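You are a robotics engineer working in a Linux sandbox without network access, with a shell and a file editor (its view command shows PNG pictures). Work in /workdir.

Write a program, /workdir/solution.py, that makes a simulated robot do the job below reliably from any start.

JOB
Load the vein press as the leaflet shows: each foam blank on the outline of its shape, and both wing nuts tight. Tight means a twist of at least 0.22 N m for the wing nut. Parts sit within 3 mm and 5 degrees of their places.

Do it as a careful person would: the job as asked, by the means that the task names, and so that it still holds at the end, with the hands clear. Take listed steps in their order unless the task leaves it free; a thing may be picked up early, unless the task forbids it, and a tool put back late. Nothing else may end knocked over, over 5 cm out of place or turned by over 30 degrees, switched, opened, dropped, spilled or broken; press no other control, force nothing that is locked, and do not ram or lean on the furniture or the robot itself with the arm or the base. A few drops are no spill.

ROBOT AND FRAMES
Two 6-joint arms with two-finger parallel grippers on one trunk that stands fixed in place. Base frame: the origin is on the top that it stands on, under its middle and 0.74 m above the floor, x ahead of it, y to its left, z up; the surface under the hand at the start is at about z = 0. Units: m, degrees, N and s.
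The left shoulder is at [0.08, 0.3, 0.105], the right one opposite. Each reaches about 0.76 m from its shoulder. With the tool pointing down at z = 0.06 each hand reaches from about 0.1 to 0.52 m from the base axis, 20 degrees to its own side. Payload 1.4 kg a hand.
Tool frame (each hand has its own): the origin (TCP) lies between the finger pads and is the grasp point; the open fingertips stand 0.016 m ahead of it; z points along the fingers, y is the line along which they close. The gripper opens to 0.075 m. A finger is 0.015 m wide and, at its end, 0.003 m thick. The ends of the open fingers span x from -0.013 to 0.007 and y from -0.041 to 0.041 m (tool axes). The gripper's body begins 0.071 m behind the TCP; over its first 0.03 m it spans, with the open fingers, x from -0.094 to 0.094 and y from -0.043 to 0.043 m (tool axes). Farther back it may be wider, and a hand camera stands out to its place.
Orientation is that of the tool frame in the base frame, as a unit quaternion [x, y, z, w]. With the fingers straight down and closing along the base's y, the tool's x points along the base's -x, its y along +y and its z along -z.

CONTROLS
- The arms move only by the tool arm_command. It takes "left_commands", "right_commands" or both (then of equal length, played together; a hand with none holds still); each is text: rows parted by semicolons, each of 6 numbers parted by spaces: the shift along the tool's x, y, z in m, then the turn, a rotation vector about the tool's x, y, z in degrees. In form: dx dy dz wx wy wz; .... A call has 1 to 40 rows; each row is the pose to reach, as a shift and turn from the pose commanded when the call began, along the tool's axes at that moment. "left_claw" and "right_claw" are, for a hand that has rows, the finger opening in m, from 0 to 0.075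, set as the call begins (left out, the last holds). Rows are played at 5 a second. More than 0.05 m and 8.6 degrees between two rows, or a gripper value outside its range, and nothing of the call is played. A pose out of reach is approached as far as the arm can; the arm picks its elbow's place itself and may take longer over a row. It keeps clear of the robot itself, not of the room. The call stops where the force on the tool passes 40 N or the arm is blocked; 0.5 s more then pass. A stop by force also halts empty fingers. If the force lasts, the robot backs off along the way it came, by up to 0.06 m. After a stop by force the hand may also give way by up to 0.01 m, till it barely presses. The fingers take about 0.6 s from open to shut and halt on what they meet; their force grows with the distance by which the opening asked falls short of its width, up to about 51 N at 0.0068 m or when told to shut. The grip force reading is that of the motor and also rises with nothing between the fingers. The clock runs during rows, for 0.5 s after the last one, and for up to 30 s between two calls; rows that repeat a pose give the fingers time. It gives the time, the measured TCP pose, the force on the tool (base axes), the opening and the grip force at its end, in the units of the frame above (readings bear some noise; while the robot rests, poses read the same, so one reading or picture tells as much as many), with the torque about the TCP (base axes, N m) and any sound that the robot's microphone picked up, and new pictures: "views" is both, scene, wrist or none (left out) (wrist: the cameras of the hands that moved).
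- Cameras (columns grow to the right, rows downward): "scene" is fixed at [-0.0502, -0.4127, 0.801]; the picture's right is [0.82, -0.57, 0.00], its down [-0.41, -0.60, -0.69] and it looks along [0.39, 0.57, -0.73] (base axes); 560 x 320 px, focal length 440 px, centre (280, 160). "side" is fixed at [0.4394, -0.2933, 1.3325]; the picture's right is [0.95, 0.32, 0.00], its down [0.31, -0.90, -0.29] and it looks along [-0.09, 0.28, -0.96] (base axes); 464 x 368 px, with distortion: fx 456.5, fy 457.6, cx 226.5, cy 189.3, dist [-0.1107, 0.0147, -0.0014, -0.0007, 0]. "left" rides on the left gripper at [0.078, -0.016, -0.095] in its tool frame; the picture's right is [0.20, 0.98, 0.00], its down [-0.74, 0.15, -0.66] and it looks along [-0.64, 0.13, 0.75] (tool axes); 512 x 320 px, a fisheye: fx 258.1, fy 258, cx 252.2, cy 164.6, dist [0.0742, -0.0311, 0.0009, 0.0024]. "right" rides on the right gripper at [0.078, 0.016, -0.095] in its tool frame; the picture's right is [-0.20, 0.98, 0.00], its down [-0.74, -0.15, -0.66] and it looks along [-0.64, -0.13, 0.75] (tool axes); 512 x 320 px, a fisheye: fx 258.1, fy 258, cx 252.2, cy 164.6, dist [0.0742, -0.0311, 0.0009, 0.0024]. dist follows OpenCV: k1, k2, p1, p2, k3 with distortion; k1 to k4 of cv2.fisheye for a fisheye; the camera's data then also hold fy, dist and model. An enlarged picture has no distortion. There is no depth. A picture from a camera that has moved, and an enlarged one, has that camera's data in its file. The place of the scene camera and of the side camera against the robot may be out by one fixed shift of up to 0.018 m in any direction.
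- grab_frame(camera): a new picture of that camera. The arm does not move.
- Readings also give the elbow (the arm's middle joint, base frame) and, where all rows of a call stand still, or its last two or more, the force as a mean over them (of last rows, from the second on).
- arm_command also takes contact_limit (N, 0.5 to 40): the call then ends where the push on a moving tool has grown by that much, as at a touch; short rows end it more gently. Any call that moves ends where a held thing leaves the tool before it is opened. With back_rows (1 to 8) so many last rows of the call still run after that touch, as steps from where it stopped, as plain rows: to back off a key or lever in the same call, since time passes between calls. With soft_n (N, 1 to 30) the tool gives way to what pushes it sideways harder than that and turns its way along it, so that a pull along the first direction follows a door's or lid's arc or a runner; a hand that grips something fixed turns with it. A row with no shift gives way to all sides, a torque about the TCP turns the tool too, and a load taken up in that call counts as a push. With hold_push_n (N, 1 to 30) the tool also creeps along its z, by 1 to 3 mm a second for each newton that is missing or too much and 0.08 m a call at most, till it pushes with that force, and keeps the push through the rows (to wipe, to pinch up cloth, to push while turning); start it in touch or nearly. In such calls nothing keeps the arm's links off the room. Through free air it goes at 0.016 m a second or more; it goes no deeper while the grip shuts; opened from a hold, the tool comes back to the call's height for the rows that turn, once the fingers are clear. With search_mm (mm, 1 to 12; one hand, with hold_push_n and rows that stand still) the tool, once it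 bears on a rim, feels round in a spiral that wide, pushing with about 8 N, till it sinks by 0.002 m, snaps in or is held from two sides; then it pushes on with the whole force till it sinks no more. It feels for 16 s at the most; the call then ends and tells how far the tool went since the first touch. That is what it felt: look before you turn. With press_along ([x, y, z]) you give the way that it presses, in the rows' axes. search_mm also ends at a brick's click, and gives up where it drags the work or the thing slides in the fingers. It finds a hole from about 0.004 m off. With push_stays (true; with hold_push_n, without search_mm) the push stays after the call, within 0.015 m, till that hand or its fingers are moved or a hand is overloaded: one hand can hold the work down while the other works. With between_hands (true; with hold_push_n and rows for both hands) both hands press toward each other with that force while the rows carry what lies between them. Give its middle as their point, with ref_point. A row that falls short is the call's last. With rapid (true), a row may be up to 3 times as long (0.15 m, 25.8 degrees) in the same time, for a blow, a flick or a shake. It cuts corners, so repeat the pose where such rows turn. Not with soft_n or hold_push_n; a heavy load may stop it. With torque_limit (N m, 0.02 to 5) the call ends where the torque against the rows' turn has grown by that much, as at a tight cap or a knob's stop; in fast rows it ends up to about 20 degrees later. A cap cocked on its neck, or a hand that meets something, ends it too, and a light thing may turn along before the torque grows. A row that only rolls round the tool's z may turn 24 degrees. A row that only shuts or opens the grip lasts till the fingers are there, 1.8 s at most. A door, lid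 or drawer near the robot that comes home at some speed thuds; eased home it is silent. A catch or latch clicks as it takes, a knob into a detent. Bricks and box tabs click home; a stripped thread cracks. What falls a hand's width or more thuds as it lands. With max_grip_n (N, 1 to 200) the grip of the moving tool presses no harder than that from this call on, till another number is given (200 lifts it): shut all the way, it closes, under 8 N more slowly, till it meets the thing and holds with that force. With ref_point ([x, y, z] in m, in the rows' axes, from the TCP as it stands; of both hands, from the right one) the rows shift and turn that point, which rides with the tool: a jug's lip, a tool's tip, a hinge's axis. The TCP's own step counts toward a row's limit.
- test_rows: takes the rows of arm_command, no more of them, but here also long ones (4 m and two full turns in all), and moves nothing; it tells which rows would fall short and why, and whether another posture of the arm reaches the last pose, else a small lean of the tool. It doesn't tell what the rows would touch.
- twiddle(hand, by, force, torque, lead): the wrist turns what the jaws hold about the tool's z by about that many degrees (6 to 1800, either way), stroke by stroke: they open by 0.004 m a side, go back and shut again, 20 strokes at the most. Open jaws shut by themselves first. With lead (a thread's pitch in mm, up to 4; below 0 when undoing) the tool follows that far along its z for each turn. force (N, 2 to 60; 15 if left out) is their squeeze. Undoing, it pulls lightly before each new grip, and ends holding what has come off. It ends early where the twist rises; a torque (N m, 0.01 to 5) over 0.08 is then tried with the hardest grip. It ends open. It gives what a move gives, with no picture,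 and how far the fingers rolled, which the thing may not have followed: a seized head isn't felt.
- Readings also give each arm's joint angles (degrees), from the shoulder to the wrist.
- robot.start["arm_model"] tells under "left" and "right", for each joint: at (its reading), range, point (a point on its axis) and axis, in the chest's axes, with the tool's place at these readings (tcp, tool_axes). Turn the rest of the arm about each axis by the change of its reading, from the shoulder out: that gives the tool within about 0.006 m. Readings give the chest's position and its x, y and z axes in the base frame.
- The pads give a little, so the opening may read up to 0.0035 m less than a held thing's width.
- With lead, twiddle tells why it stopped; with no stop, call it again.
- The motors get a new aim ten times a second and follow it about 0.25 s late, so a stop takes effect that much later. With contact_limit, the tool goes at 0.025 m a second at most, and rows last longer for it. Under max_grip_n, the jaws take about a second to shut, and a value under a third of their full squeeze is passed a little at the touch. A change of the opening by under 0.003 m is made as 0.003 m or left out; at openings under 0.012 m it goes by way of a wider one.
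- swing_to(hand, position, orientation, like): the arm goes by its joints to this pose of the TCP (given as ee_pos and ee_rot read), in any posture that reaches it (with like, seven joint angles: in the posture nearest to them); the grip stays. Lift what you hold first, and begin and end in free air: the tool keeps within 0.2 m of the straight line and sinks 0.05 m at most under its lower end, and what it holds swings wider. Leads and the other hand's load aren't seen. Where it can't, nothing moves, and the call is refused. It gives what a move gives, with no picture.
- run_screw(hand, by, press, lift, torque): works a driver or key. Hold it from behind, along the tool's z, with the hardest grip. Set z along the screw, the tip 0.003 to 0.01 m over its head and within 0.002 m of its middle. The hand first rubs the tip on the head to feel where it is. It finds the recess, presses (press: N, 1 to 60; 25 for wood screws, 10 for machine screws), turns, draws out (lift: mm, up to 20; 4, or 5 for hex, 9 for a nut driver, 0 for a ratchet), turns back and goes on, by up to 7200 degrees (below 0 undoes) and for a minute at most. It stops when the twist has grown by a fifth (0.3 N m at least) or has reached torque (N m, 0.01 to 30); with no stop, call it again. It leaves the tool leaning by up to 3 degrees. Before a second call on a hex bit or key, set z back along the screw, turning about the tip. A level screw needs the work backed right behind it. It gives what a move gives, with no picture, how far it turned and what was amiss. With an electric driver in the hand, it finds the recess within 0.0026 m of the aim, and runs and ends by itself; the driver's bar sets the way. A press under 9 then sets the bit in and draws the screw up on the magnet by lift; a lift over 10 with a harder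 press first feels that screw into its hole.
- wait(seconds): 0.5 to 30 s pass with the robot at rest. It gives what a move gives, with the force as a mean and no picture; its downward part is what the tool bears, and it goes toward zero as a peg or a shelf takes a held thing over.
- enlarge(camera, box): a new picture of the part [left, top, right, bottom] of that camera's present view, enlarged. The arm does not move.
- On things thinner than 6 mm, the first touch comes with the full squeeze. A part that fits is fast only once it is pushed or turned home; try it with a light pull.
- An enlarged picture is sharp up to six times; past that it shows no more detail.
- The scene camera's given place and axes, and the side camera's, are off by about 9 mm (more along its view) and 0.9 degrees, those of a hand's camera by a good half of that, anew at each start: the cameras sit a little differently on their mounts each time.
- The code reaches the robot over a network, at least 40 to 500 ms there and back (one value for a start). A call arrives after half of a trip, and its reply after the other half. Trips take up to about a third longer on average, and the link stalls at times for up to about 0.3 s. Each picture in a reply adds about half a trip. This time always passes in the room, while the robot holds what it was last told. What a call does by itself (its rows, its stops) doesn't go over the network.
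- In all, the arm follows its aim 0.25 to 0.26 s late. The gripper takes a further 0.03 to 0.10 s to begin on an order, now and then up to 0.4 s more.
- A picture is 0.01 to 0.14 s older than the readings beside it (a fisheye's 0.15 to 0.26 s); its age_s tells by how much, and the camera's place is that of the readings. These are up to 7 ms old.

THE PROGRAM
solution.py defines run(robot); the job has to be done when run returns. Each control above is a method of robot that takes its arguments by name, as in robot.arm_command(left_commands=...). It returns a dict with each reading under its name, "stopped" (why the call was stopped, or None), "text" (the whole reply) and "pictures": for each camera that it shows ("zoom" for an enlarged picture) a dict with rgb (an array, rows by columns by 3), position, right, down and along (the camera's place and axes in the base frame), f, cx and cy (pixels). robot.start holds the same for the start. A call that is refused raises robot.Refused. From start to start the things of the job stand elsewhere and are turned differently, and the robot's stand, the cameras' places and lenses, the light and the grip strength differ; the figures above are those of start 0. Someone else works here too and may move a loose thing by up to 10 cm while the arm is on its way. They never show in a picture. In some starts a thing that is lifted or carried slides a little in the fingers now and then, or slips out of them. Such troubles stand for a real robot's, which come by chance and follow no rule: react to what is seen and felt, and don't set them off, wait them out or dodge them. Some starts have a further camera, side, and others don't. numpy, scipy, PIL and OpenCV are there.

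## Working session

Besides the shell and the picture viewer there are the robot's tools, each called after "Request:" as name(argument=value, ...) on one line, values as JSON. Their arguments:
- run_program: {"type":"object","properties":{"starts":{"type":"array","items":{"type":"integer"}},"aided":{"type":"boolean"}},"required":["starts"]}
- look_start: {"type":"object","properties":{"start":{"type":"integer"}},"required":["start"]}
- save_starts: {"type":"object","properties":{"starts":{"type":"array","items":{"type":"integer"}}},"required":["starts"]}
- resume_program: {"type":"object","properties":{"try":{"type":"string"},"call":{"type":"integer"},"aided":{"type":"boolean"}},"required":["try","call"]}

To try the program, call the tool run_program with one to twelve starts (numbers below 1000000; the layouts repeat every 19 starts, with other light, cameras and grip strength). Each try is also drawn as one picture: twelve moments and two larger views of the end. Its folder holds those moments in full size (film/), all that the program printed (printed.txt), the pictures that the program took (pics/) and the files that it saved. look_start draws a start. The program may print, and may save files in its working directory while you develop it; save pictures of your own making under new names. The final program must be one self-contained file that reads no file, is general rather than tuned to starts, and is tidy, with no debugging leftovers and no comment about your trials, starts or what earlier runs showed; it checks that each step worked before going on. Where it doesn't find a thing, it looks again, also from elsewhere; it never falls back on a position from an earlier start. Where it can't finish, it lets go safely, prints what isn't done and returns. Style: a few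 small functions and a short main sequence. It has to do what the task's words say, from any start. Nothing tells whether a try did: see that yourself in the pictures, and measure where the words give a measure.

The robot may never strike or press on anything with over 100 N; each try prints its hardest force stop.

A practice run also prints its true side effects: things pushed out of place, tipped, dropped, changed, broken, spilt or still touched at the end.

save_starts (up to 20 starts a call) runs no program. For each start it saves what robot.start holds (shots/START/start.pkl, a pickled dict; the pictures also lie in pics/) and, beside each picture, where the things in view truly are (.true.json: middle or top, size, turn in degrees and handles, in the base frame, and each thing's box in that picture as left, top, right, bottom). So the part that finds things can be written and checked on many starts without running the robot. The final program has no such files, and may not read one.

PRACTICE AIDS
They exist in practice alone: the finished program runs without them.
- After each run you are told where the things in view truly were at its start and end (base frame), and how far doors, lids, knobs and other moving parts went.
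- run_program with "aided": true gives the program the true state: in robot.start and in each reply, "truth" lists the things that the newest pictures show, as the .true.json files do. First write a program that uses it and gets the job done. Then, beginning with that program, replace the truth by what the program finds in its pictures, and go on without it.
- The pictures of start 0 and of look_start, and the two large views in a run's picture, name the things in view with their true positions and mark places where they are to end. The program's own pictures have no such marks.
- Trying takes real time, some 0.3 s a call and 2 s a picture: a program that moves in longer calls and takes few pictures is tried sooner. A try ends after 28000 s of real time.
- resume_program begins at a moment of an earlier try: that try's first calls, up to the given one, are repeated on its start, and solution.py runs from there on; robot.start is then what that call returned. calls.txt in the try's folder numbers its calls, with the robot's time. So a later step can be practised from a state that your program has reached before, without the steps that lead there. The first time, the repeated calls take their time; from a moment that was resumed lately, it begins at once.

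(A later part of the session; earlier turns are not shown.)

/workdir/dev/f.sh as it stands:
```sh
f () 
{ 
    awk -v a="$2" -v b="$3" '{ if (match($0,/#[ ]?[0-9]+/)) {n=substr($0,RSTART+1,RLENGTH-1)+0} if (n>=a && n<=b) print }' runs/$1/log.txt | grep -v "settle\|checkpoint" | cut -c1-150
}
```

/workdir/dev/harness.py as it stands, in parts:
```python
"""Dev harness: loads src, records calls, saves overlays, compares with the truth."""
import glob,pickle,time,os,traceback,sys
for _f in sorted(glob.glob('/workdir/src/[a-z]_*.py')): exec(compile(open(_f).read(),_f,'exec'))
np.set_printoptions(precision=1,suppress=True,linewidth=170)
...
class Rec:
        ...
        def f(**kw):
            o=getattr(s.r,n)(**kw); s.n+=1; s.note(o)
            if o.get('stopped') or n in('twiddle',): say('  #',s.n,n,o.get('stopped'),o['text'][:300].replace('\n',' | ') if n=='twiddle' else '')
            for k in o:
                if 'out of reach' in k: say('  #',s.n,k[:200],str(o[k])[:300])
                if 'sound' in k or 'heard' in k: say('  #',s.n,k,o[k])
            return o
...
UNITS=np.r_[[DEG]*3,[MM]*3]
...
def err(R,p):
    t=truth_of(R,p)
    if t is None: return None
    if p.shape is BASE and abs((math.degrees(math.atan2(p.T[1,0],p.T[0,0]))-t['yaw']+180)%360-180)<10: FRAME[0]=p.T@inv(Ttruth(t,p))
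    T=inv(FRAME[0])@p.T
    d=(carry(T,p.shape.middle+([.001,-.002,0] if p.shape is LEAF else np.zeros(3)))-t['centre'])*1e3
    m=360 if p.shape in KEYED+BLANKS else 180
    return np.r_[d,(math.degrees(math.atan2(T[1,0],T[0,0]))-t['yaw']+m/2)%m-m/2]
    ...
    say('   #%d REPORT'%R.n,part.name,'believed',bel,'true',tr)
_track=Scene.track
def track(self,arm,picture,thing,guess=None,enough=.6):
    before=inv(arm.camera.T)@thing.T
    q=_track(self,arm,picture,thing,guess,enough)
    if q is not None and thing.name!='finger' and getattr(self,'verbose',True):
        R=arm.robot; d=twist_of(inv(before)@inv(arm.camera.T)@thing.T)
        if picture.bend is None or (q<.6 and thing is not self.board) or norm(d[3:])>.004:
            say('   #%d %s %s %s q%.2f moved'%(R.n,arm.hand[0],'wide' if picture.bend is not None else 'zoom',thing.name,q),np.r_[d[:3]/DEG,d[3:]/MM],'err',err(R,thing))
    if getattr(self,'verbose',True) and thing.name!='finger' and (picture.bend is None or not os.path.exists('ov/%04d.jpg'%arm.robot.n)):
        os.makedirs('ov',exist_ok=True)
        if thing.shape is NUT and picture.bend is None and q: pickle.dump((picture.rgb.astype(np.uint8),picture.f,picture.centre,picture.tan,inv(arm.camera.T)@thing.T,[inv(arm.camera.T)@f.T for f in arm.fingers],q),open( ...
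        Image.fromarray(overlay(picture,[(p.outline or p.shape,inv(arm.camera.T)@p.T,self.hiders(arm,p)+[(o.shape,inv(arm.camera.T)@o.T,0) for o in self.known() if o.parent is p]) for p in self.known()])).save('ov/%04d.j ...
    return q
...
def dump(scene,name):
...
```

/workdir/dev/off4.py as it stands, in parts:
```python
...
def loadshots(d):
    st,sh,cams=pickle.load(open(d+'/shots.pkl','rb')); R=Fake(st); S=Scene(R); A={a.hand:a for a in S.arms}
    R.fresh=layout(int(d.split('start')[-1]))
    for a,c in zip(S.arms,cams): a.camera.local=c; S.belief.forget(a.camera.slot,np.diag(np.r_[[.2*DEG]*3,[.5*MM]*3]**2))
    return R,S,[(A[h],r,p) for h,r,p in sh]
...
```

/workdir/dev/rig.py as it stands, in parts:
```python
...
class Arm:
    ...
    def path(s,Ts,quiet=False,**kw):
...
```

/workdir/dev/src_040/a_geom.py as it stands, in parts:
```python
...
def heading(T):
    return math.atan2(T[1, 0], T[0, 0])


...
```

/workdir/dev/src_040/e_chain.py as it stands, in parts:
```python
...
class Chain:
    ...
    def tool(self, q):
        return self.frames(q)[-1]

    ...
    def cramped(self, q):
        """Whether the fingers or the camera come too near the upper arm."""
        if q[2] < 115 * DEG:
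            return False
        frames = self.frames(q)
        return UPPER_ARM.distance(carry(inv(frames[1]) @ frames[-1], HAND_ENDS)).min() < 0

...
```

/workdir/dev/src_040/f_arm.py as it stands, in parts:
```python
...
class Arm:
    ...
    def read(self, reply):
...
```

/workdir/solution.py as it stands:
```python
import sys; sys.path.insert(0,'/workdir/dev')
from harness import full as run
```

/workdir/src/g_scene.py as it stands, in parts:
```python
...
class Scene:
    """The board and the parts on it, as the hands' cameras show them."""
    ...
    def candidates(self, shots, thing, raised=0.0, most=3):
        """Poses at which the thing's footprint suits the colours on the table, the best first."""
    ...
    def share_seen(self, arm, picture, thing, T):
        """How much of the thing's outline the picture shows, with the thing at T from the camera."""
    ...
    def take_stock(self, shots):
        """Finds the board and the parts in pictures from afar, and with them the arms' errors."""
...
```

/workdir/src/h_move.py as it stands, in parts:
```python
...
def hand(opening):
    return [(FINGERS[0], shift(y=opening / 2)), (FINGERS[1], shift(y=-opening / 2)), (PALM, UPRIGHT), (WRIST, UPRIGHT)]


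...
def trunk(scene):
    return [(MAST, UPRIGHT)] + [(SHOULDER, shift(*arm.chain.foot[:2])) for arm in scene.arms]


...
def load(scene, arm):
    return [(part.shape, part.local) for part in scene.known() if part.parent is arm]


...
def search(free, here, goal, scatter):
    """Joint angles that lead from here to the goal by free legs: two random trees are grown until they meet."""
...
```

```bash
cd /workdir/dev; cat > chk1.py <<'EOF'
from off4 import *
R,S,shots=loadshots('/workdir/runs/011_start21')
t0=time.time(); S.take_stock(shots); print('time',time.time()-t0)
print('offsets',[a.errors[:6]/DEG for a in S.arms])
for p in [S.board]+S.parts: print('  ',p.name,None if p.local is None else (np.round(p.T[:3,3]*1e3),round(math.degrees(heading(p.T))),round(float(p.keyed),1),err(R,p)))
rays=pickle.load(open('/workdir/runs/039_start23/rays.pkl','rb'))
print(type(rays),len(rays)); print(rays[0] if isinstance(rays,list) else list(rays)[:3])
EOF
python3 chk1.py; cat /workdir/runs/039_start23/solution.py
```

```text
time 14.283501148223877
offsets [array([ 0.2, -0.1, -0.7, -2.7, -0. ,  2.9]), array([-0.8,  1.1, -1.6,  0. ,  1.7, -2.6])]
   board (array([363., 193.,   0.]), 89, 0.0, array([13.3, -7. , -4.5, -0.7]))
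   press base (array([344., 192.,   9.]), -91, 1.7, array([-0., -0.,  0.,  0.]))
   teal mould (array([382., 392.,   9.]), 82, 1.2, array([ 0.2,  1.5, -0.1,  0.4]))
   blue mould None
   cream mould (array([466., 407.,   9.]), -91, 1.2, array([-0.7,  1.3,  0. ,  0.1]))
   clamp bar (array([468., 191.,   9.]), 90, 0.0, array([-1.1,  0.2,  0.1,  0.2]))
   leaf blank (array([376.,  22.,  17.]), -91, 0.0, array([-1.4,  0.2, -0.3, -0.1]))
   petal blank (array([287.,  24.,  17.]), -91, 0.0, array([-0.3,  0.4, -0.5, -0.3]))
   washer (array([462.,  77.,   9.]), 6, 0.0, array([ -1.2,   0.3,  -0.3, -24. ]))
   washer (array([461., -24.,   9.]), 1, 0.0, array([ -1. ,  -0.3,  -0.2, -88.2]))
   wing nut (array([ 215., -125.,   17.]), 101, 0.0, array([-2.6, -1.2, -0.9, -0.2]))
   wing nut (array([ 350., -140.,    9.]), 91, 0.0, array([-1.2, -0.2,  1.1, -0.3]))
<class 'list'> 400
([array([-0.3, -0.4,  1.9,  1.2,  1.6,  0. ]), array([-0.3, -0.4,  1.9,  1.2,  1.6,  0. ]), array([-0.3, -0.4,  1.9,  1.2,  1.6,  0. ]), array([-0.2, -0.4,  1.9,  1.2,  1.5, -0. ]), array([-0.2, -0.3,  1.9,  1.1,  1.5, -0. ]), array([-0.2, -0.3,  1.9,  1.1,  1.5, -0. ]), array([-0.1, -0.3,  1.9,  1.1,  1.5, -0.1]), array([-0.1, -0.3,  1.9,  1.1,  1.5, -0.1]), array([-0.1, -0.3,  1.9,  1.1,  1.5, -0.1]), array([-0. , -0.3,  1.9,  1. ,  1.4, -0.1]), array([ 0. , -0.3,  1.9,  1. ,  1.4, -0.1]), array([ 0. , -0.3,  1.9,  1. ,  1.4, -0.2]), array([ 0.1, -0.3,  1.9,  1. ,  1.4, -0.2]), array([ 0.1, -0.3,  1.9,  1. ,  1.4, -0.2]), array([ 0.2, -0.2,  2. ,  0.9,  1.4, -0.2]), array([ 0.2, -0.2,  2. ,  0.9,  1.4, -0.2]), array([ 0.2, -0.2,  2. ,  0.9,  1.3, -0.2]), array([ 0.3, -0.2,  2. ,  0.9,  1.3, -0.3]), array([ 0.3, -0.2,  2. ,  0.8,  1.3, -0.3]), array([ 0.3, -0.2,  2. ,  0.8,  1.3, -0.3]), array([ 0.4, -0.2,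  2. ,  0.8,  1.3, -0.3]), array([ 0.4, -0.2,  2. ,  0.8,  1.3, -0.3]), array([ 0.4, -0.2,  2. ,  0.8,  1.3, -0.3]), array([ 0.5, -0.2,  2. ,  0.7,  1.2, -0.4]), array([ 0.5, -0.1,  2. ,  0.7,  1.2, -0.4]), array([ 0.5, -0.1,  2. ,  0.7,  1.2, -0.4]), array([ 0.6, -0.1,  2. ,  0.7,  1.2, -0.4]), array([ 0.6, -0.1,  2. ,  0.7,  1.2, -0.4]), array([ 0.6, -0.1,  2. ,  0.6,  1.2, -0.5]), array([ 0.7, -0.1,  2. ,  0.6,  1.2, -0.5]), array([ 0.7, -0.1,  2.1,  0.6,  1.1, -0.5]), array([ 0.7, -0.1,  2.1,  0.6,  1.1, -0.5]), array([ 0.8, -0.1,  2.1,  0.5,  1.1, -0.5]), array([ 0.8, -0.1,  2.1,  0.5,  1.1, -0.5]), array([ 0.9, -0. ,  2.1,  0.5,  1.1, -0.6]), array([ 0.9, -0. ,  2.1,  0.5,  1.1, -0.6]), array([ 0.9, -0. ,  2.1,  0.5,  1. , -0.6]), array([ 1. , -0. ,  2.1,  0.4,  1. , -0.6]), array([ 1. , -0. ,  2.1,  0.4,  1. , -0.6]), array([ 1. ,  0. ,  2.1,  0.4,  1. , -0.6])], 'every row is in reach')
import sys; sys.path.insert(0,'/workdir/dev')
from harness import *
def run(robot):
    scene=Scene(robot); rng=np.random.default_rng(1); out=[]
    for arm in scene.arms: arm.swing(parked(arm))
    arm=scene.arms[0]; n=0
    while n<400:
        T=shift(rng.uniform(.08,.32),rng.uniform(-.15,.55),rng.uniform(.02,.16))@turn('z',rng.uniform(-3.14,3.14))@pinch(rng.uniform(-90,75))
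        q=arm.joints_for(T,4*DEG)
        if q is None or not clear(hand(.06),T,[(TABLE,UPRIGHT)],0): continue
        if n%2 and q[2]<115*DEG: continue
        aims=list(np.linspace(arm.aim,q,41)[1:]); origin=inv(arm.chain.tool(arm.aim))
        rows=";".join(" ".join(f"{v:.6f}" for v in np.r_[t[3:], t[:3]/DEG]) for t in [twist_of(origin@arm.chain.tool(a)) for a in aims])
        n+=1
        try: r=robot.test_rows(left_commands=rows)
        except robot.Refused as e: out.append((aims,'REF '+str(e))); continue
        out.append((aims,r['text']))
    pickle.dump(out,open('rays.pkl','wb'))
```

```bash
cd /workdir/dev; cat > chk2.py <<'EOF'
from off4 import *
import re
R,S,shots=loadshots('/workdir/runs/011_start21')
print([t for t in R.fresh if 'blue' in t['name']])
S.take_stock(shots)
for k,sh in enumerate(shots):
    a,r,p=sh; a.read(r)
    for T in S.candidates([sh],S.blue):
        q,seen=S.fit(a,p,S.blue,inv(a.camera.T)@T,(3,3,6),6)
        print(k,np.round(T[:3,3]*1e3),round(q,2),round(S.share_seen(a,p,S.blue,seen),2))
rays=pickle.load(open('/workdir/runs/039_start23/rays.pkl','rb'))
arm=S.arms[0]; arm.errors[:]=0
ok=[];bad=[]
for aims,text in rays:
    T=arm.chain.tool(aims[-1]); g=min(gap(s,T@at,*o) for s,at in hand(.075) for o in trunk(S))
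    (ok if text.startswith('every row') else bad).append((round(g*1e3),bool(arm.chain.cramped(aims[-1])),text[:130]))
print(len(ok),len(bad))
print('ok but excluded',sum(g<14 or c for g,c,_ in ok))
for b in bad:
    if b[0]>=4 and not b[1]: print(b)
EOF
python3 chk2.py
```

```text
[{'name': 'blue mould', 'centre': [0.189, 0.428, 0.015], 'size': [0.17, 0.056, 0.014], 'yaw': 21.0, 'tilt': 5, 'foot_top_z': [0.0, 0.03], 'box': [397, -121, 548, 58]}]
2 [212. 419.   9.] 0.96 0.59
6 [204. 423.   9.] 1.0 0.57
311 89
ok but excluded 43
(8, False, "left hand would fall short: row 38, 39, 40 (row 38: the arm would meet the robot's body; short by 0.006 m and 6.0 degrees; no clea")
(21, False, "left hand would fall short: row 40 (row 40: the arm would meet the robot's body; short by 0.004 m and 1.0 degrees; no clear postur")
(26, False, 'left hand would fall short: row 33, 34, 35, 36, 37, 38, 39, 40 (row 33: joint 6 at its end (1 is at the shoulder); short by 0.005 ')
(34, False, 'left hand would fall short: row 37, 38, 39, 40 (row 37: joint 4, 6 at its end (1 is at the shoulder); short by 0.009 m and 152.0 d')
(44, False, 'left hand would fall short: row 38, 39, 40 (row 38: joint 6 at its end (1 is at the shoulder); short by 0.006 m and 152.0 degrees;')
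(35, False, 'left hand would fall short: row 40 (row 40: joint 6 at its end (1 is at the shoulder); short by 0.006 m and 155.0 degrees; another')
(6, False, 'left hand would fall short: row 40 (row 40: joint 6 at its end (1 is at the shoulder); short by 0.008 m and 160.0 degrees; another')
(12, False, "left hand would fall short: row 33, 34, 35, 36, 37, 38, 39, 40 (row 33: the arm would meet the robot's body; short by 0.004 m and ")
(114, False, 'left hand would fall short: row 40 (row 40: joint 4 at its end (1 is at the shoulder); short by 0.009 m and 158.0 degrees; another')
(19, False, 'left hand would fall short: row 34, 35, 36, 37, 38, 39, 40 (row 34: joint 4, 6 at its end (1 is at the shoulder); short by 0.005 m')
(61, False, 'left hand would fall short: row 40 (row 40: joint 6 at its end (1 is at the shoulder); short by 0.004 m and 102.0 degrees; another')
(31, False, 'left hand would fall short: row 36, 37, 38, 39, 40 (row 36: joint 6 at its end (1 is at the shoulder); short by 0.004 m and 119.0 ')
(15, False, 'left hand would fall short: row 38, 39, 40 (row 38: joint 6 at its end (1 is at the shoulder); short by 0.006 m and 111.0 degrees;')
```

```bash
cd /workdir; head -c 1200 runs/040_start20/calls.txt; echo; grep -h "out of reach" runs/040_*/log.txt | cut -c1-260 | head; grep -h "TROUBLE" runs/04*/log.txt runs/036*/log.txt | cut -c1-110 | sort | uniq -c | sort -rn | head -30
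```

```text
1 1.3 s swing_to
2 2.6 s swing_to
3 5.3 s arm_command
4 5.4 s grab_frame
5 7.2 s arm_command
6 7.2 s grab_frame
7 9.7 s arm_command
8 9.7 s enlarge
9 11.9 s arm_command
10 12.0 s enlarge
11 13.7 s arm_command
12 13.8 s grab_frame
13 21.2 s arm_command
14 21.3 s grab_frame
15 27.6 s arm_command
16 30.6 s arm_command
17 30.6 s grab_frame
18 37.5 s arm_command
19 37.6 s grab_frame
20 40.0 s arm_command
21 40.1 s enlarge
22 42.3 s arm_command
23 42.4 s enlarge
24 50.3 s arm_command
25 50.3 s grab_frame
26 57.6 s arm_command
27 57.7 s grab_frame
28 66.5 s arm_command
29 67.6 s arm_command
30 67.7 s grab_frame
31 105.7 s arm_command
32 105.7 s grab_frame
33 106.0 s enlarge
34 106.2 s enlarge
35 109.6 s arm_command
36 109.7 s enlarge
37 109.9 s enlarge
38 113.1 s arm_command
39 116.1 s arm_command
40 118.3 s arm_command
41 119.8 s arm_command
42 119.9 s enlarge
43 120.0 s enlarge
44 122.9 s arm_command
45 125.8 s arm_command
46 128.8 s arm_command
47 128.9 s grab_frame
48 129.2 s enlarge
49 129.3 s enlarge
50 129.5 s enlarge
51 129.7 s enlarge
52 133.8 s arm_command
53 133.9 s enlarge
54 134.0 s enlarge
55 134.2 s enlarge
56 134.3 s enlarge
57 137.4 s arm_command
58 140.4 s arm_command
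59
TROUBLE out of reach
TROUBLE out of reach
TROUBLE out of reach
TROUBLE out of reach
TROUBLE out of reach
     12 TROUBLE no way to take the wing nut
     11 TROUBLE no way to take the teal mould
      9 TROUBLE no room for the hand
      5 TROUBLE the clamp bar does not go down
      5 TROUBLE out of reach
      4 TROUBLE the clamp bar does not show in the fingers
      3     say("TROUBLE", trouble)
      2 TROUBLE the blue mould does not go down
      1 TROUBLE the wing nut does not show in the fingers
      1 TROUBLE the washer is not where it was
      1 TROUBLE the washer does not find the posts
      1 TROUBLE the teal mould is not where it was
      1 TROUBLE the leaf blank is not in the hand
      1 TROUBLE the fingers have missed the wing nut
      1 TROUBLE the fingers do not get round the teal mould
      1 TROUBLE the clamp bar does not find the posts
      1 TROUBLE stopped in row 4 (left hand): the held thing left the tool; the commanded pose is now the measured one
      1 TROUBLE stopped in row 12 (left hand): the held thing left the tool; the commanded pose is now the measured on
```

```bash
cd /workdir/dev; python3 - <<'EOF'
s=open('harness.py').read()
s=s.replace("_track=Scene.track\n","""_fit_shape=fit_shape; LASTFIT=[None]
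def fit_shape(*a):
    LASTFIT[0]=a; return _fit_shape(*a)
_stock=Scene.take_stock
def take_stock(self,shots):
    R=self.arms[0].robot
    if isinstance(R,Rec):
        lean=lambda r:{k:v for k,v in r.items() if k!='pictures'}
        pickle.dump((R.start,[(a.hand,lean(r),p) for a,r,p in shots],[a.camera.local for a in self.arms]),open('shots.pkl','wb'))
    _stock(self,shots)
Scene.take_stock=take_stock
_track=Scene.track
""")
s=s.replace("""        if thing.shape is NUT and picture.bend is None and q: pickle.dump((picture.rgb.astype(np.uint8),picture.f,picture.centre,picture.tan,inv(arm.camera.T)@thing.T,[inv(arm.camera.T)@f.T for f in arm.fingers],q),open('ov/nut%04d.pkl'%arm.robot.n,'wb'))
""","""        if picture.bend is None and q is not None and q<.6:
            with gzip.open('ov/fit%04d%s.pkl.gz'%(arm.robot.n,thing.name[:3]),'wb',1) as f: pickle.dump(LASTFIT[0],f)
""")
s=s.replace("import glob,pickle","import gzip,glob,pickle")
open('harness.py','w').write(s)
EOF
cat > build.py <<'EOF'
"""Concatenates src into a self-contained solution.py without the dev calls."""
import glob,re,sys
s=''.join(open(f).read() for f in sorted(glob.glob('/workdir/src/[a-z]_*.py')))
s=re.sub(r'return dump\(.*\)\n','return\n',s)
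s=re.sub(r'^ *(say|report|dump|stock|trace\.append)\(.*\)\n','',s,flags=re.M)
s=re.sub(r'^ *trace = \[\]\n','',s,flags=re.M)
assert not re.search(r'\b(say|report|dump|stock|UNITS|trace)\b(?!\()|(?<![\w.])(say|report|dump|stock)\(',re.sub(r'""".*?"""|np\.trace','',s,flags=re.S)),'leftover'
compile(s,'solution.py','exec')
open(sys.argv[1] if len(sys.argv)>1 else '/workdir/solution.py','w').write(s)
print(s.count('\n'),'lines')
EOF
cat > stub.sh <<'EOF'
#!/bin/bash
printf "import sys; sys.path.insert(0,'/workdir/dev')\nfrom harness import full as run\n" > /workdir/solution.py
EOF
chmod +x stub.sh; python3 build.py /tmp/sol.py; python3 -c "import pyflakes" 2>&1; df -h /workdir | tail -1; du -sh /workdir/runs; python3 chk1.py | head -3
```

```text
1815 lines
Traceback (most recent call last):
  File "<string>", line 1, in <module>
    import pyflakes
ModuleNotFoundError: No module named 'pyflakes'
/dev/vda        252G  4.7G   77G   6% /
3.2G	/workdir/runs
time 14.040997982025146
offsets [array([ 0.2, -0.1, -0.7, -2.7, -0. ,  2.9]), array([-0.8,  1.1, -1.6,  0. ,  1.7, -2.6])]
   board (array([363., 193.,   0.]), 89, 0.0, array([13.3, -7. , -4.5, -0.7]))
```

Request:
run_program(starts=[25,26], aided=true)

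```text
start 25: the program ran to its end; ended at 1708 s after 941 calls; force stops 0; side effects: none; picture: runs/041_start25/film.png
truly, at the start (base frame, m): press base middle [0.28, 0.2, 0.056], turned -90.0 degrees; teal mould middle [0.305, 0.415, 0.016], turned -90.0 degrees; foam leaf blank middle [0.313, 0.029, 0.019], turned -90.0 degrees; cream mould middle [0.4, 0.415, 0.016], turned -90.0 degrees; foam petal blank middle [0.225, 0.03, 0.019], turned -90.0 degrees; blue mould middle [0.163, 0.475, 0.016], turned -170.0 degrees; clamp bar middle [0.375, 0.231, 0.016], turned -90.0 degrees; thick washer middle [0.42, 0.26, 0.014], turned 117.0 degrees; thick washer middle [0.424, 0.158, 0.014], turned -61.0 degrees; wing nut middle [0.154, 0.123, 0.018], turned 40.0 degrees; wing nut middle [0.163, 0.189, 0.018], turned 88.0 degrees; red plug middle [0.326, -0.309, 0.007], turned -90.0 degrees; vein press leaflet middle [0.557, 0.226, 0.133], turned -89.0 degrees; press work board middle [0.3, 0.2, 0.009], turned -90.0 degrees; red plug middle [0.326, -0.381, 0.007], turned -90.0 degrees; red lead middle [0.217, -0.345, 0.003]
truly, at the end (base frame, m): press base middle [0.279, 0.2, 0.056], turned -91.0 degrees; teal mould middle [0.279, 0.201, 0.03], turned -91.0 degrees; foam leaf blank middle [0.278, 0.2, 0.038], turned -91.0 degrees; cream mould middle [0.279, 0.201, 0.047], turned -91.0 degrees; foam petal blank middle [0.279, 0.2, 0.055], turned -91.0 degrees; blue mould middle [0.28, 0.201, 0.063], turned -91.0 degrees; clamp bar middle [0.28, 0.201, 0.077], turned -91.0 degrees; thick washer middle [0.279, 0.13, 0.088], turned 64.0 degrees; thick washer middle [0.281, 0.27, 0.089], turned -87.0 degrees; wing nut middle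 [0.28, 0.27, 0.106], turned 30.0 degrees; wing nut middle [0.279, 0.13, 0.105], turned 26.0 degrees; red plug middle [0.326, -0.381, 0.007], turned -90.0 degrees; red lead middle [0.217, -0.345, 0.003]; red plug middle [0.326, -0.309, 0.007], turned -90.0 degrees; white plug middle [0.326, -0.458, 0.007], turned -90.0 degrees; press work board middle [0.3, 0.2, 0.009], turned -90.0 degrees
The press is loaded and both wing nuts are tight.

start 26: the program ran to its end; ended at 1877 s after 915 calls; force stops 0; side effects: none; picture: runs/041_start26/film.png
truly, at the start (base frame, m): press base middle [0.28, 0.15, 0.056], turned -90.0 degrees; teal mould middle [0.305, 0.365, 0.016], turned -90.0 degrees; foam leaf blank middle [0.313, -0.021, 0.019], turned -90.0 degrees; cream mould middle [0.4, 0.365, 0.016], turned -90.0 degrees; foam petal blank middle [0.225, -0.02, 0.019], turned -90.0 degrees; blue mould middle [0.172, 0.175, 0.016], turned 76.0 degrees; clamp bar middle [0.37, 0.17, 0.016], turned -90.0 degrees; thick washer middle [0.428, 0.106, 0.014], turned -95.0 degrees; thick washer middle [0.4, 0.035, 0.014], turned -66.0 degrees; wing nut middle [0.389, -0.188, 0.012], turned 180.0 degrees; wing nut middle [0.373, -0.123, 0.018], turned 156.0 degrees; red plug middle [0.326, -0.359, 0.007], turned -90.0 degrees; vein press leaflet middle [0.567, 0.191, 0.133], turned -90.0 degrees; press work board middle [0.3, 0.15, 0.009], turned -90.0 degrees; red plug middle [0.326, -0.431, 0.007], turned -90.0 degrees; red lead middle [0.217, -0.395, 0.003]
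truly, at the end (base frame, m): press base middle [0.281, 0.15, 0.056], turned -91.0 degrees; teal mould middle [0.281, 0.151, 0.03], turned -91.0 degrees; foam leaf blank middle [0.279, 0.15, 0.038], turned -91.0 degrees; cream mould middle [0.281, 0.151, 0.046], turned -91.0 degrees; foam petal blank middle [0.281, 0.151, 0.055], turned -91.0 degrees; blue mould middle [0.281, 0.151, 0.063], turned -91.0 degrees; clamp bar middle [0.281, 0.151, 0.077], turned -91.0 degrees; thick washer middle [0.282, 0.22, 0.089], turned -103.0 degrees; thick washer middle [0.279, 0.081, 0.089], turned -78.0 degrees; wing nut middle [0.282, 0.22, 0.105], turned 7.0 degrees; wing nut middle [0.28, 0.08, 0.105], turned 149.0 degrees; red lead middle [0.217, -0.395, 0.003]; red plug middle [0.326, -0.359, 0.007], turned -90.0 degrees; red plug middle [0.326, -0.431, 0.007], turned -90.0 degrees; white plug middle [0.326, -0.508, 0.007], turned -90.0 degrees; press work board middle [0.3, 0.15, 0.009], turned -90.0 degrees
The press is loaded and both wing nuts are tight.
```

```bash
cd /workdir; dev/sum.sh 041 | cut -c1-900
```

```text
=== 041_start25 The press is loaded and both wing nuts are tight.
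 teal:l~ leaf:l [ 0.1  0.2  0.3 -0.1  1.3  1. ] cream:l petal:l {172 arm_command stopped in row 2 (left hand): the held thing left th} blue:l {213 arm_command stopped in row 5 (left hand): the held thing left th}
  !!(213) stopped in row 5 (left hand): the held thing left the tool; the commanded pose is now the measured one
 blue:l~~~ clamp:l washer:l washer:l~ wing:l> wing:l <#499 wing nut [280. 270. 113.] -> [280. 270. 109.] -100.0 0> wing:l> {540 arm_command stopped in row 6 (left hand): the held thing left th}
  !!(540) stopped in row 6 (left hand): the held thing left the tool; the commanded pose is now the measured one
 wing:l <#627 wing nut [280. 130. 113.] -> [280. 130. 109.] -132.0 0> <#699 wing nut [280. 130. 109.] -> [280. 130. 105.] -65.0 0> tight@84.7(0.61) tight@84.4(0.54) tight@84.2(0.56)
END calls 941 t 1708.1 real 1489
=== 041_start26 The press is loaded and both wing nuts are tight.
 teal:l leaf:l [ 0.1 -0.4  0.2  0.1  0.   0.9] cream:l petal:l [ 0.  -0.  -0.3  0.6  0.   0.1] blue:l <#250 foam petal blank [280. 151. 59.] -> [280. 150. 55.] -90.0 0> clamp:l washer:l <#300 thick washer [428. 106. 14.] -> [413. 180. 14.] -90.0 1> <#301 thick washer [413. 180. 14.] -> [411. 192. 14.] -95.0 0>
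  !!(302) the washer is not where it was
 washer:l washer:l wing:r> wing:l <#483 wing nut [280. 220. 113.] -> [280. 220. 109.] 72.0 0> <#495 foam leaf blank [278. 149. 43.] -> [279. 149. 39.] -90.0 0> wing:r> wing:l> wing:l <#652 wing nut [280. 80. 113.] -> [280. 80. 109.] -135.0 0> <#736 wing nut [280. 80. 109.] -> [280. 80. 105.] -78.0 0> tight@84.2(0.5) {799 arm_command stopped in row 5 (left hand): the torque grew by the} <#802 wing nut [280. 220. 109.] -> [280. 220. 105.] 141.0 0> {834 arm_command stopped in row 3 (left hand): the torque grew by the} {848 arm_command stopped in row 3 (left hand): the torque grew by the} tight@85.3(0.54) tight@84.8(0.59)
END calls 915 t 1877.2 real 1563
```

```bash
cd /workdir; . dev/f.sh; f 041_start25 168 262 | cut -c1-140
```

```text
  # 172 arm_command stopped in row 2 (left hand): the held thing left the tool; the commanded pose is now the measured one 
gripped 0.0433 2.6 [-0.2 -0.2  0.  -0.8  0.8 -2.3]
   #175 l zoom petal blank q0.87 moved [ 0.6  0.8  0.6 -0.   0.9  0.8] err [-1.2  0.3 -0.  -0.6]
   #180 l zoom press base q1.00 moved [ 0.1  0.  -0.1  0.1  0.1  0.1] err [ 0. -0. -0.  0.]
   #181 l zoom press base q1.00 moved [-0.   0.   0.1  0.1  0.1  0. ] err [ 0. -0.  0.  0.]
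   #182 l zoom petal blank q0.92 moved [-0.3  0.2  0.1 -0.  -0.1  0.3] err [ 0.4  0.6  1.  -0.3]
   #182 l zoom cream mould q1.00 moved [ 0.   0.1  0.   0.3 -0.1  0. ] err [-0.1  0.5 -0.1 -0.1]
   #184 l zoom cream mould q1.00 moved [ 0.1 -0.1 -0.   1.2 -0.1  0.3] err [-0.1  0.5 -0.1 -0.1]
   #185 l zoom cream mould q1.00 moved [-0.1  0.2 -0.  -0.1 -0.  -0.2] err [-0.1  0.4 -0.1 -0.1]
   #186 l zoom petal blank q0.94 moved [ 0.  -0.   0.   0.  -0.  -0.1] err [ 0.4  0.8  1.3 -0. ]
   #186 l zoom cream mould q1.00 moved [-0.  -0.  -0.  -0.2 -0.   0.1] err [-0.1  0.5 -0.1 -0.1]
   #193 l zoom cream mould q1.00 moved [ 0.  -0.   0.   0.1  0.3 -0.1] err [-0.1  0.5 -0.1 -0.1]
   #194 l zoom cream mould q1.00 moved [-0.  0. -0. -0. -0. -0.] err [-0.1  0.5 -0.1 -0.1]
   #195 l zoom petal blank q0.94 moved [-0.1  0.1  0.  -0.1 -0.   0.1] err [ 0.2  0.   0.8 -0.1]
   #195 l zoom cream mould q1.00 moved [ 0.   0.   0.   0.1  0.  -0.1] err [-0.1  0.5 -0.1 -0.1]
   #196 REPORT petal blank believed [-0.2  0.1 50.9 -0.1  0.2] true [ 0.  0. 50.  0.  1.]
   #200 l zoom petal blank q0.98 moved [ 0.   0.  -0.3 -0.2  0.1 -0.1] err [ 0.2 -0.1 -0.8  0.2]
   #201 l zoom cream mould q1.00 moved [ 0.  -0.1  0.1 -0.1 -0.1 -0.3] err [ 0.7  0.4 -0.2 -0.1]
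   #202 l zoom cream mould q1.00 moved [-0.   0.1 -0.  -0.2  0.  -0.3] err [ 0.7  0.6 -0.4 -0.1]
placed [ 0.1 -0.1  0.2  0.8  0.5  0.2]
plan blue mould left 0.0 [-180.     0.     0.    -1.5    0.    19. ] press base
   #204 l wide blue mould q1.00 moved [-0.7 -0.8 -0.   2.7 -3.8  1.2] err [-3.5  3.2  2.1 -0. ]
   #204 l wide board q0.94 moved [ 0.6 -0.5  0.4  4.2  2.  -3.2] err [-0.5  0.1 -4.7 -0.1]
   #204 l wide press base q0.58 moved [ 0. -0. -0.  0.  0.  0.] err [ 0. -0.  0.  0.]
   #205 l zoom blue mould q1.00 moved [-0.1  0.2  0.1  0.2 -0.   0.3] err [-0.  -0.1  2.7 -0.3]
   #206 l zoom blue mould q1.00 moved [ 0.  -0.2  0.   0.1  0.1  0.3] err [-0.1 -0.1  3.  -0.2]
   #208 l zoom blue mould q1.00 moved [-0.2 -0.  -0.  -0.2 -0.6 -0.1] err [-0.  -0.1  2.9 -0.2]
   #209 l zoom blue mould q1.00 moved [ 0.1 -0.  -0.   0.2 -0.   0.2] err [-0.1 -0.1  3.  -0.2]
gripped 0.0555 58.8 [-0.1 -0.  -0.2  0.5  0.6 -1.1]
  # 213 arm_command stopped in row 5 (left hand): the held thing left the tool; the commanded pose is now the measured one 
TROUBLE stopped in row 5 (left hand): the held thing left the tool; the commanded pose is now the measured one
   #219 l wide blue mould q1.00 moved [-1.2  0.6 -0.5 -1.9 -3.2  3.6] err [-2.9  1.8  3.4 -0.3]
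   #219 l wide board q0.96 moved [ 0.6 -0.4 -0.2  1.8  4.  -2.7] err [-0.1  0.1 -4.6 -0.2]
   #219 l wide press base q0.60 moved [ 0. -0. -0.  0. -0. -0.] err [ 0. -0. -0.  0.]
   #219 l wide wing nut q0.43 moved [ 0. -0. -0. -0.  0.  0.] err [-1.2  0.2 -0.8 -0.3]
   #220 l zoom blue mould q1.00 moved [ 0.2  0.  -0.  -0.1  0.1  0.1] err [-0.2 -0.6  4.  -0.2]
   #221 l zoom blue mould q1.00 moved [-0.1 -0.   0.   0.1  0.   0.3] err [-0.4 -0.6  4.3 -0.1]
   #225 l zoom blue mould q1.00 moved [-0.  -0.1 -0.  -0.2  0.  -0. ] err [-0.4 -0.8  4.  -0.1]
   #226 l zoom blue mould q1.00 moved [-0.1 -0.1  0.1  0.1  0.1  0.2] err [-0.4 -0.9  4.2  0. ]
plan blue mould left 0.8 [-180.     0.     0.    -1.5    0.    19. ] press base
   #228 l wide board q0.94 moved [ 0.5 -0.4 -0.2  1.9  3.  -3.3] err [-0.2  0.2 -4.7 -0.1]
   #228 l wide press base q0.55 moved [0. 0. 0. 0. 0. 0.] err [0. 0. 0. 0.]
   #229 l zoom blue mould q1.00 moved [-0.2 -0.   0.1 -0.1 -0.1  0.1] err [-0.3 -0.7  2.9 -0.1]
   #230 l zoom blue mould q1.00 moved [ 0.1 -0.1  0.   0.2  0.1  0.3] err [-0.5 -0.8  3.2 -0. ]
   #232 l zoom blue mould q1.00 moved [-0.   0.   0.1 -0.  -0.4 -0.3] err [-0.5 -0.8  3.1 -0. ]
   #233 l zoom blue mould q1.00 moved [ 0.  -0.   0.   0.1  0.   0.1] err [-0.5 -0.8  3.1 -0. ]
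gripped 0.0555 59.2 [-0.2 -0.2  0.1 -0.5 -0.1  0.4]
   #242 l zoom blue mould q1.00 moved [-0.1  0.1 -0.1 -0.8 -0.1 -0.3] err [-0.5 -1.1  3.5 -0. ]
   #243 l zoom blue mould q1.00 moved [ 0.1 -0.2  0.   0.4  0.1  0.4] err [-0.9 -1.2  3.9  0. ]
   #248 l zoom press base q1.00 moved [ 0.1 -0.  -0.2 -0.2  0.1 -0.1] err [0. 0. 0. 0.]
   #249 l zoom press base q0.99 moved [ 0.   0.1  0.1  0.8 -0.   0.3] err [ 0. -0.  0.  0.]
   #250 l zoom blue mould q1.00 moved [-0.1  0.2 -0.  -0.2 -0.1 -0.3] err [1.  0.1 0.8 0.1]
   #251 l zoom blue mould q1.00 moved [ 0.  -0.2  0.   0.2  0.1  0.4] err [ 1.1 -0.1  1.2  0.2]
   #251 l zoom press base q0.93 moved [-0.   0.  -0.   0.2 -0.1  0.2] err [-0. -0.  0.  0.]
   #255 l zoom press base q1.00 moved [ 0.  -0.   0.  -0.   0.2  0. ] err [ 0.  0. -0.  0.]
   #256 l zoom blue mould q1.00 moved [-0.   0.2 -0.  -0.2 -0.1 -0.4] err [ 0.8  0.1 -0.   0. ]
   #257 l zoom blue mould q1.00 moved [ 0.  -0.3  0.1  0.2  0.1  0.5] err [ 0.9 -0.1  0.4  0.1]
   #257 l zoom press base q1.00 moved [-0.  0.  0. -0. -0. -0.] err [ 0. -0. -0.  0.]
   #262 REPORT blue mould believed [  0.2   0.1 105.2   0.1   0.2] true [  0.  -1. 105.   0.   0.]
down 38 [0. 0.] [ 0.2  0.  -0.1 -0.1 -1.4 -0.6] [0.9, -0.5, -0.6]
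down 24 [0. 0.] [-0.   0.   0.1 -0.5 -0.3 -0.2] [-1.7, -0.2, -2.5]
down 10 [0. 0.] [ 0.8 -0.  -0.  -0.  -0.7 -8.5] [-0.3, -0.1, 4.3]
down 9 [2.5 0. ] [ 0.5 -0.1 -0.  -0.7 -1.2 -9.6] [-1.2, -0.5, 6.3]
down 9 [1.3 2.2] [ 0.6  0.3 -0.  -1.1 -1.1 -9.8] [-0.7, -0.9, 4.8]
down 9 [-1.2  2.2] [ 0.2  0.5  0.1 -0.4  0.2 -1.8] [0.3, -0.9, -2.6]
down -2 [0. 0.] [ 0.1  0.1  0.1 -0.1 -0.7 -2.1] [2.1, -1.1, -0.1]
```

```bash
cd /workdir; . dev/f.sh; f 041_start25 520 600 | cut -c1-140 | grep -v "board q\|press base q[01]\.[9|0]"
```

```text
   #529 l zoom wing nut q0.89 moved [ 0.8 -0.7 -2.4  0.4  1.2 -0.2] err [ 0.1 -0.   0.2  0.2]
   #531 l zoom wing nut q0.89 moved [ 0.1 -0.1 -0.5 -0.5  0.7 -0.1] err [0.  0.  0.5 0.2]
gripped 0.0127 17.0 [ 0.2 -0.   0.  -0.2 -0.2 -0.6]
   #539 l zoom wing nut q0.96 moved [ 1.3  0.2  3.4 -1.5  0.5 -0.6] err [-0.4  0.1  1.8 -0.5]
  # 540 arm_command stopped in row 6 (left hand): the held thing left the tool; the commanded pose is now the measured one 
TROUBLE stopped in row 6 (left hand): the held thing left the tool; the commanded pose is now the measured one
   #546 l wide wing nut q0.87 moved [ 2.5 -2.1  0.  -1.3  1.4 -3.5] err [-2.2  0.3 -1.3 -1.1]
   #546 l wide press base q0.59 moved [ 0.  0.  0.  0. -0. -0.] err [0. 0. 0. 0.]
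   #547 l zoom wing nut q0.74 moved [-1.6  0.1 -0.1 -0.1 -0.3  1.1] err [-1.3  2.5 -0.9 -0.7]
   #550 l wide wing nut q0.58 moved [ 0. -0.  0.  0. -0.  0.] err [-1.3  2.5 -0.9 -0.7]
   #551 l zoom wing nut q0.73 moved [-0.7  0.1  0.2  0.2 -0.9  0.5] err [-1.2  1.9 -0.4 -0.6]
plan wing nut left 0.0 [-178.5    0.    23.5    1.7   -0.    20.3] press base
   #554 l zoom wing nut q0.75 moved [-0.1 -0.1 -0.2  0.7  0.   1.2] err [-0.5  0.5 -0.9 -0.5]
   #556 l zoom wing nut q0.76 moved [-0.1  0.1 -0.1 -0.3 -0.4  0.7] err [-0.5  0.4 -0.8 -0.6]
gripped 0.0158 59.0 [-0.1 -0.2 -0.  -0.1 -0.3 -0.4]
   #562 l zoom wing nut q0.78 moved [-0.7  0.7 -0.1 -0.4  0.   1.2] err [-1.2  0.1  1.3 -0.8]
   #566 l zoom press base q0.85 moved [-0.   0.   0.  -0.3 -0.3  0.4] err [-0. -0.  0.  0.]
   #567 l zoom press base q0.87 moved [-0.  0. -0.  0. -0. -0.] err [ 0.  0. -0.  0.]
   #568 l zoom wing nut q0.87 moved [-0.3  0.5  0.1 -0.3 -0.1 -0.4] err [ 0.5 -0.7 -0.1 -0.1]
   #570 l zoom press base q0.85 moved [ 0.   0.1  0.  -0.5  0.2  0.1] err [-0. -0.  0.  0.]
   #571 l zoom press base q0.85 moved [-0.  -0.  -0.   0.4 -0.1  0.1] err [0. 0. 0. 0.]
   #572 l zoom wing nut q0.81 moved [ 0.  -0.1 -0.  -0.1 -0.  -0.1] err [ 0.9 -0.5 -0.2 -0. ]
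   #579 REPORT wing nut believed [ 69.5   0.4 110.1 -89.9   0. ] true [ 69.   0. 111.  90.   1.]
   #581 REPORT wing nut believed [ 70.4   0.7 103.9 -90.    0.4] true [ 70.   0. 104.  90.   0.]
pull 0.47771635573123916 [ 0.   1.3 -1. ]
   #587 l zoom wing nut q0.84 moved [ 0.1  0.1  0.3  0.  -0.   0.1] err [ 0.8 -0.3 -0.5 -0.6]
placed [   0.3   -0.4 -138.7   -0.8    0.3   -0.7]
   #590 l zoom press base q0.78 moved [-0.   0.  -0.  -0.3 -0.   0.2] err [0. 0. 0. 0.]
   #591 l zoom press base q0.79 moved [-0.   0.   0.1  0.   0.   0. ] err [ 0. -0.  0.  0.]
   #592 l zoom wing nut q0.78 moved [-0.1 -0.   0.3 -0.3 -0.1 -0.3] err [ 0.7 -0.5 -0.7 -0.4]
stroke -179 90.73306160971278 [-0.08, -0.08, 0.02]
stroke -179 90.11117215194366 [-0.08, 0.05, 0.05]
```

```bash
cd /workdir; grep -n "stroke\|pull" runs/041_start26/log.txt | cut -c1-100 | tail -32; grep -n "torque grew" runs/041_start26/log.txt | cut -c1-250
```

```text
351:stroke -176 91.4083806492277 [0.15, 0.17, 0.04]
352:stroke -179 90.7869202631934 [-0.1, -0.03, 0.1]
356:stroke -179 90.71078952492545 [-0.06, -0.08, 0.04]
357:stroke -179 90.08790076677643 [-0.01, -0.08, 0.07]
361:stroke -179 89.52938404424204 [-0.1, -0.08, 0.06]
363:stroke -179 88.906966826979 [-0.01, -0.11, 0.04]
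367:stroke -179 88.36303581946481 [-0.01, -0.08, 0.03]
369:stroke -179 87.7406026034981 [0.07, 0.2, 0.06]
373:stroke -179 87.1036075313738 [-0.02, -0.22, 0.02]
374:stroke -179 86.48082186147913 [0.08, -0.05, 0.03]
378:stroke -179 85.81246493772815 [0.05, 0.07, 0.1]
379:stroke -89 85.50189866139556 [0.16, 0.11, 0.09]
433:pull 0.8383800203799474 [-0.2 -0.6 -0.9]
440:stroke -174 91.03096369377386 [0.04, -0.03, 0.06]
441:stroke -179 90.4084608858311 [-0.1, -0.08, -0.01]
445:stroke -179 90.04866964440626 [-0.07, -0.1, 0.02]
446:stroke -179 89.4266712817053 [-0.03, 0.0, 0.1]
450:stroke -179 88.90024931603796 [0.15, 0.15, 0.07]
452:stroke -179 88.27704353764922 [-0.09, -0.01, 0.08]
456:stroke -179 87.70448126817894 [0.05, -0.01, 0.07]
457:stroke -179 87.08174354311956 [-0.07, 0.0, 0.04]
461:stroke -180 86.49224288620121 [-0.06, 0.02, 0.02]
462:stroke -180 85.86887766204082 [-0.01, -0.08, 0.03]
465:stroke -105 85.5695556718371 [0.02, 0.13, 0.08]
466:stroke -19 85.50235374678233 [0.01, 0.03, 0.02]
470:stroke -69 85.29626452177345 [0.21, 0.15, 0.06]
474:stroke -181 84.51532940680397 [-0.06, -0.03, 0.16]
477:stroke -93 84.2487161202456 [0.02, -0.1, 0.5]
483:stroke -104 85.38276663581732 [0.06, 0.16, 0.22]
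488:stroke -20 85.45384655099312 [0.06, 0.12, 0.22]
493:stroke -97 85.32750319459026 [0.13, -0.06, 0.54]
497:stroke -26 84.80023686355582 [-0.06, -0.07, 0.59]
481:  # 799 arm_command stopped in row 5 (left hand): the torque grew by the amount asked; the commanded pose is now the measured one 
487:  # 834 arm_command stopped in row 3 (left hand): the torque grew by the amount asked; the commanded pose is now the measured one 
492:  # 848 arm_command stopped in row 3 (left hand): the torque grew by the amount asked; the commanded pose is now the measured one 
```

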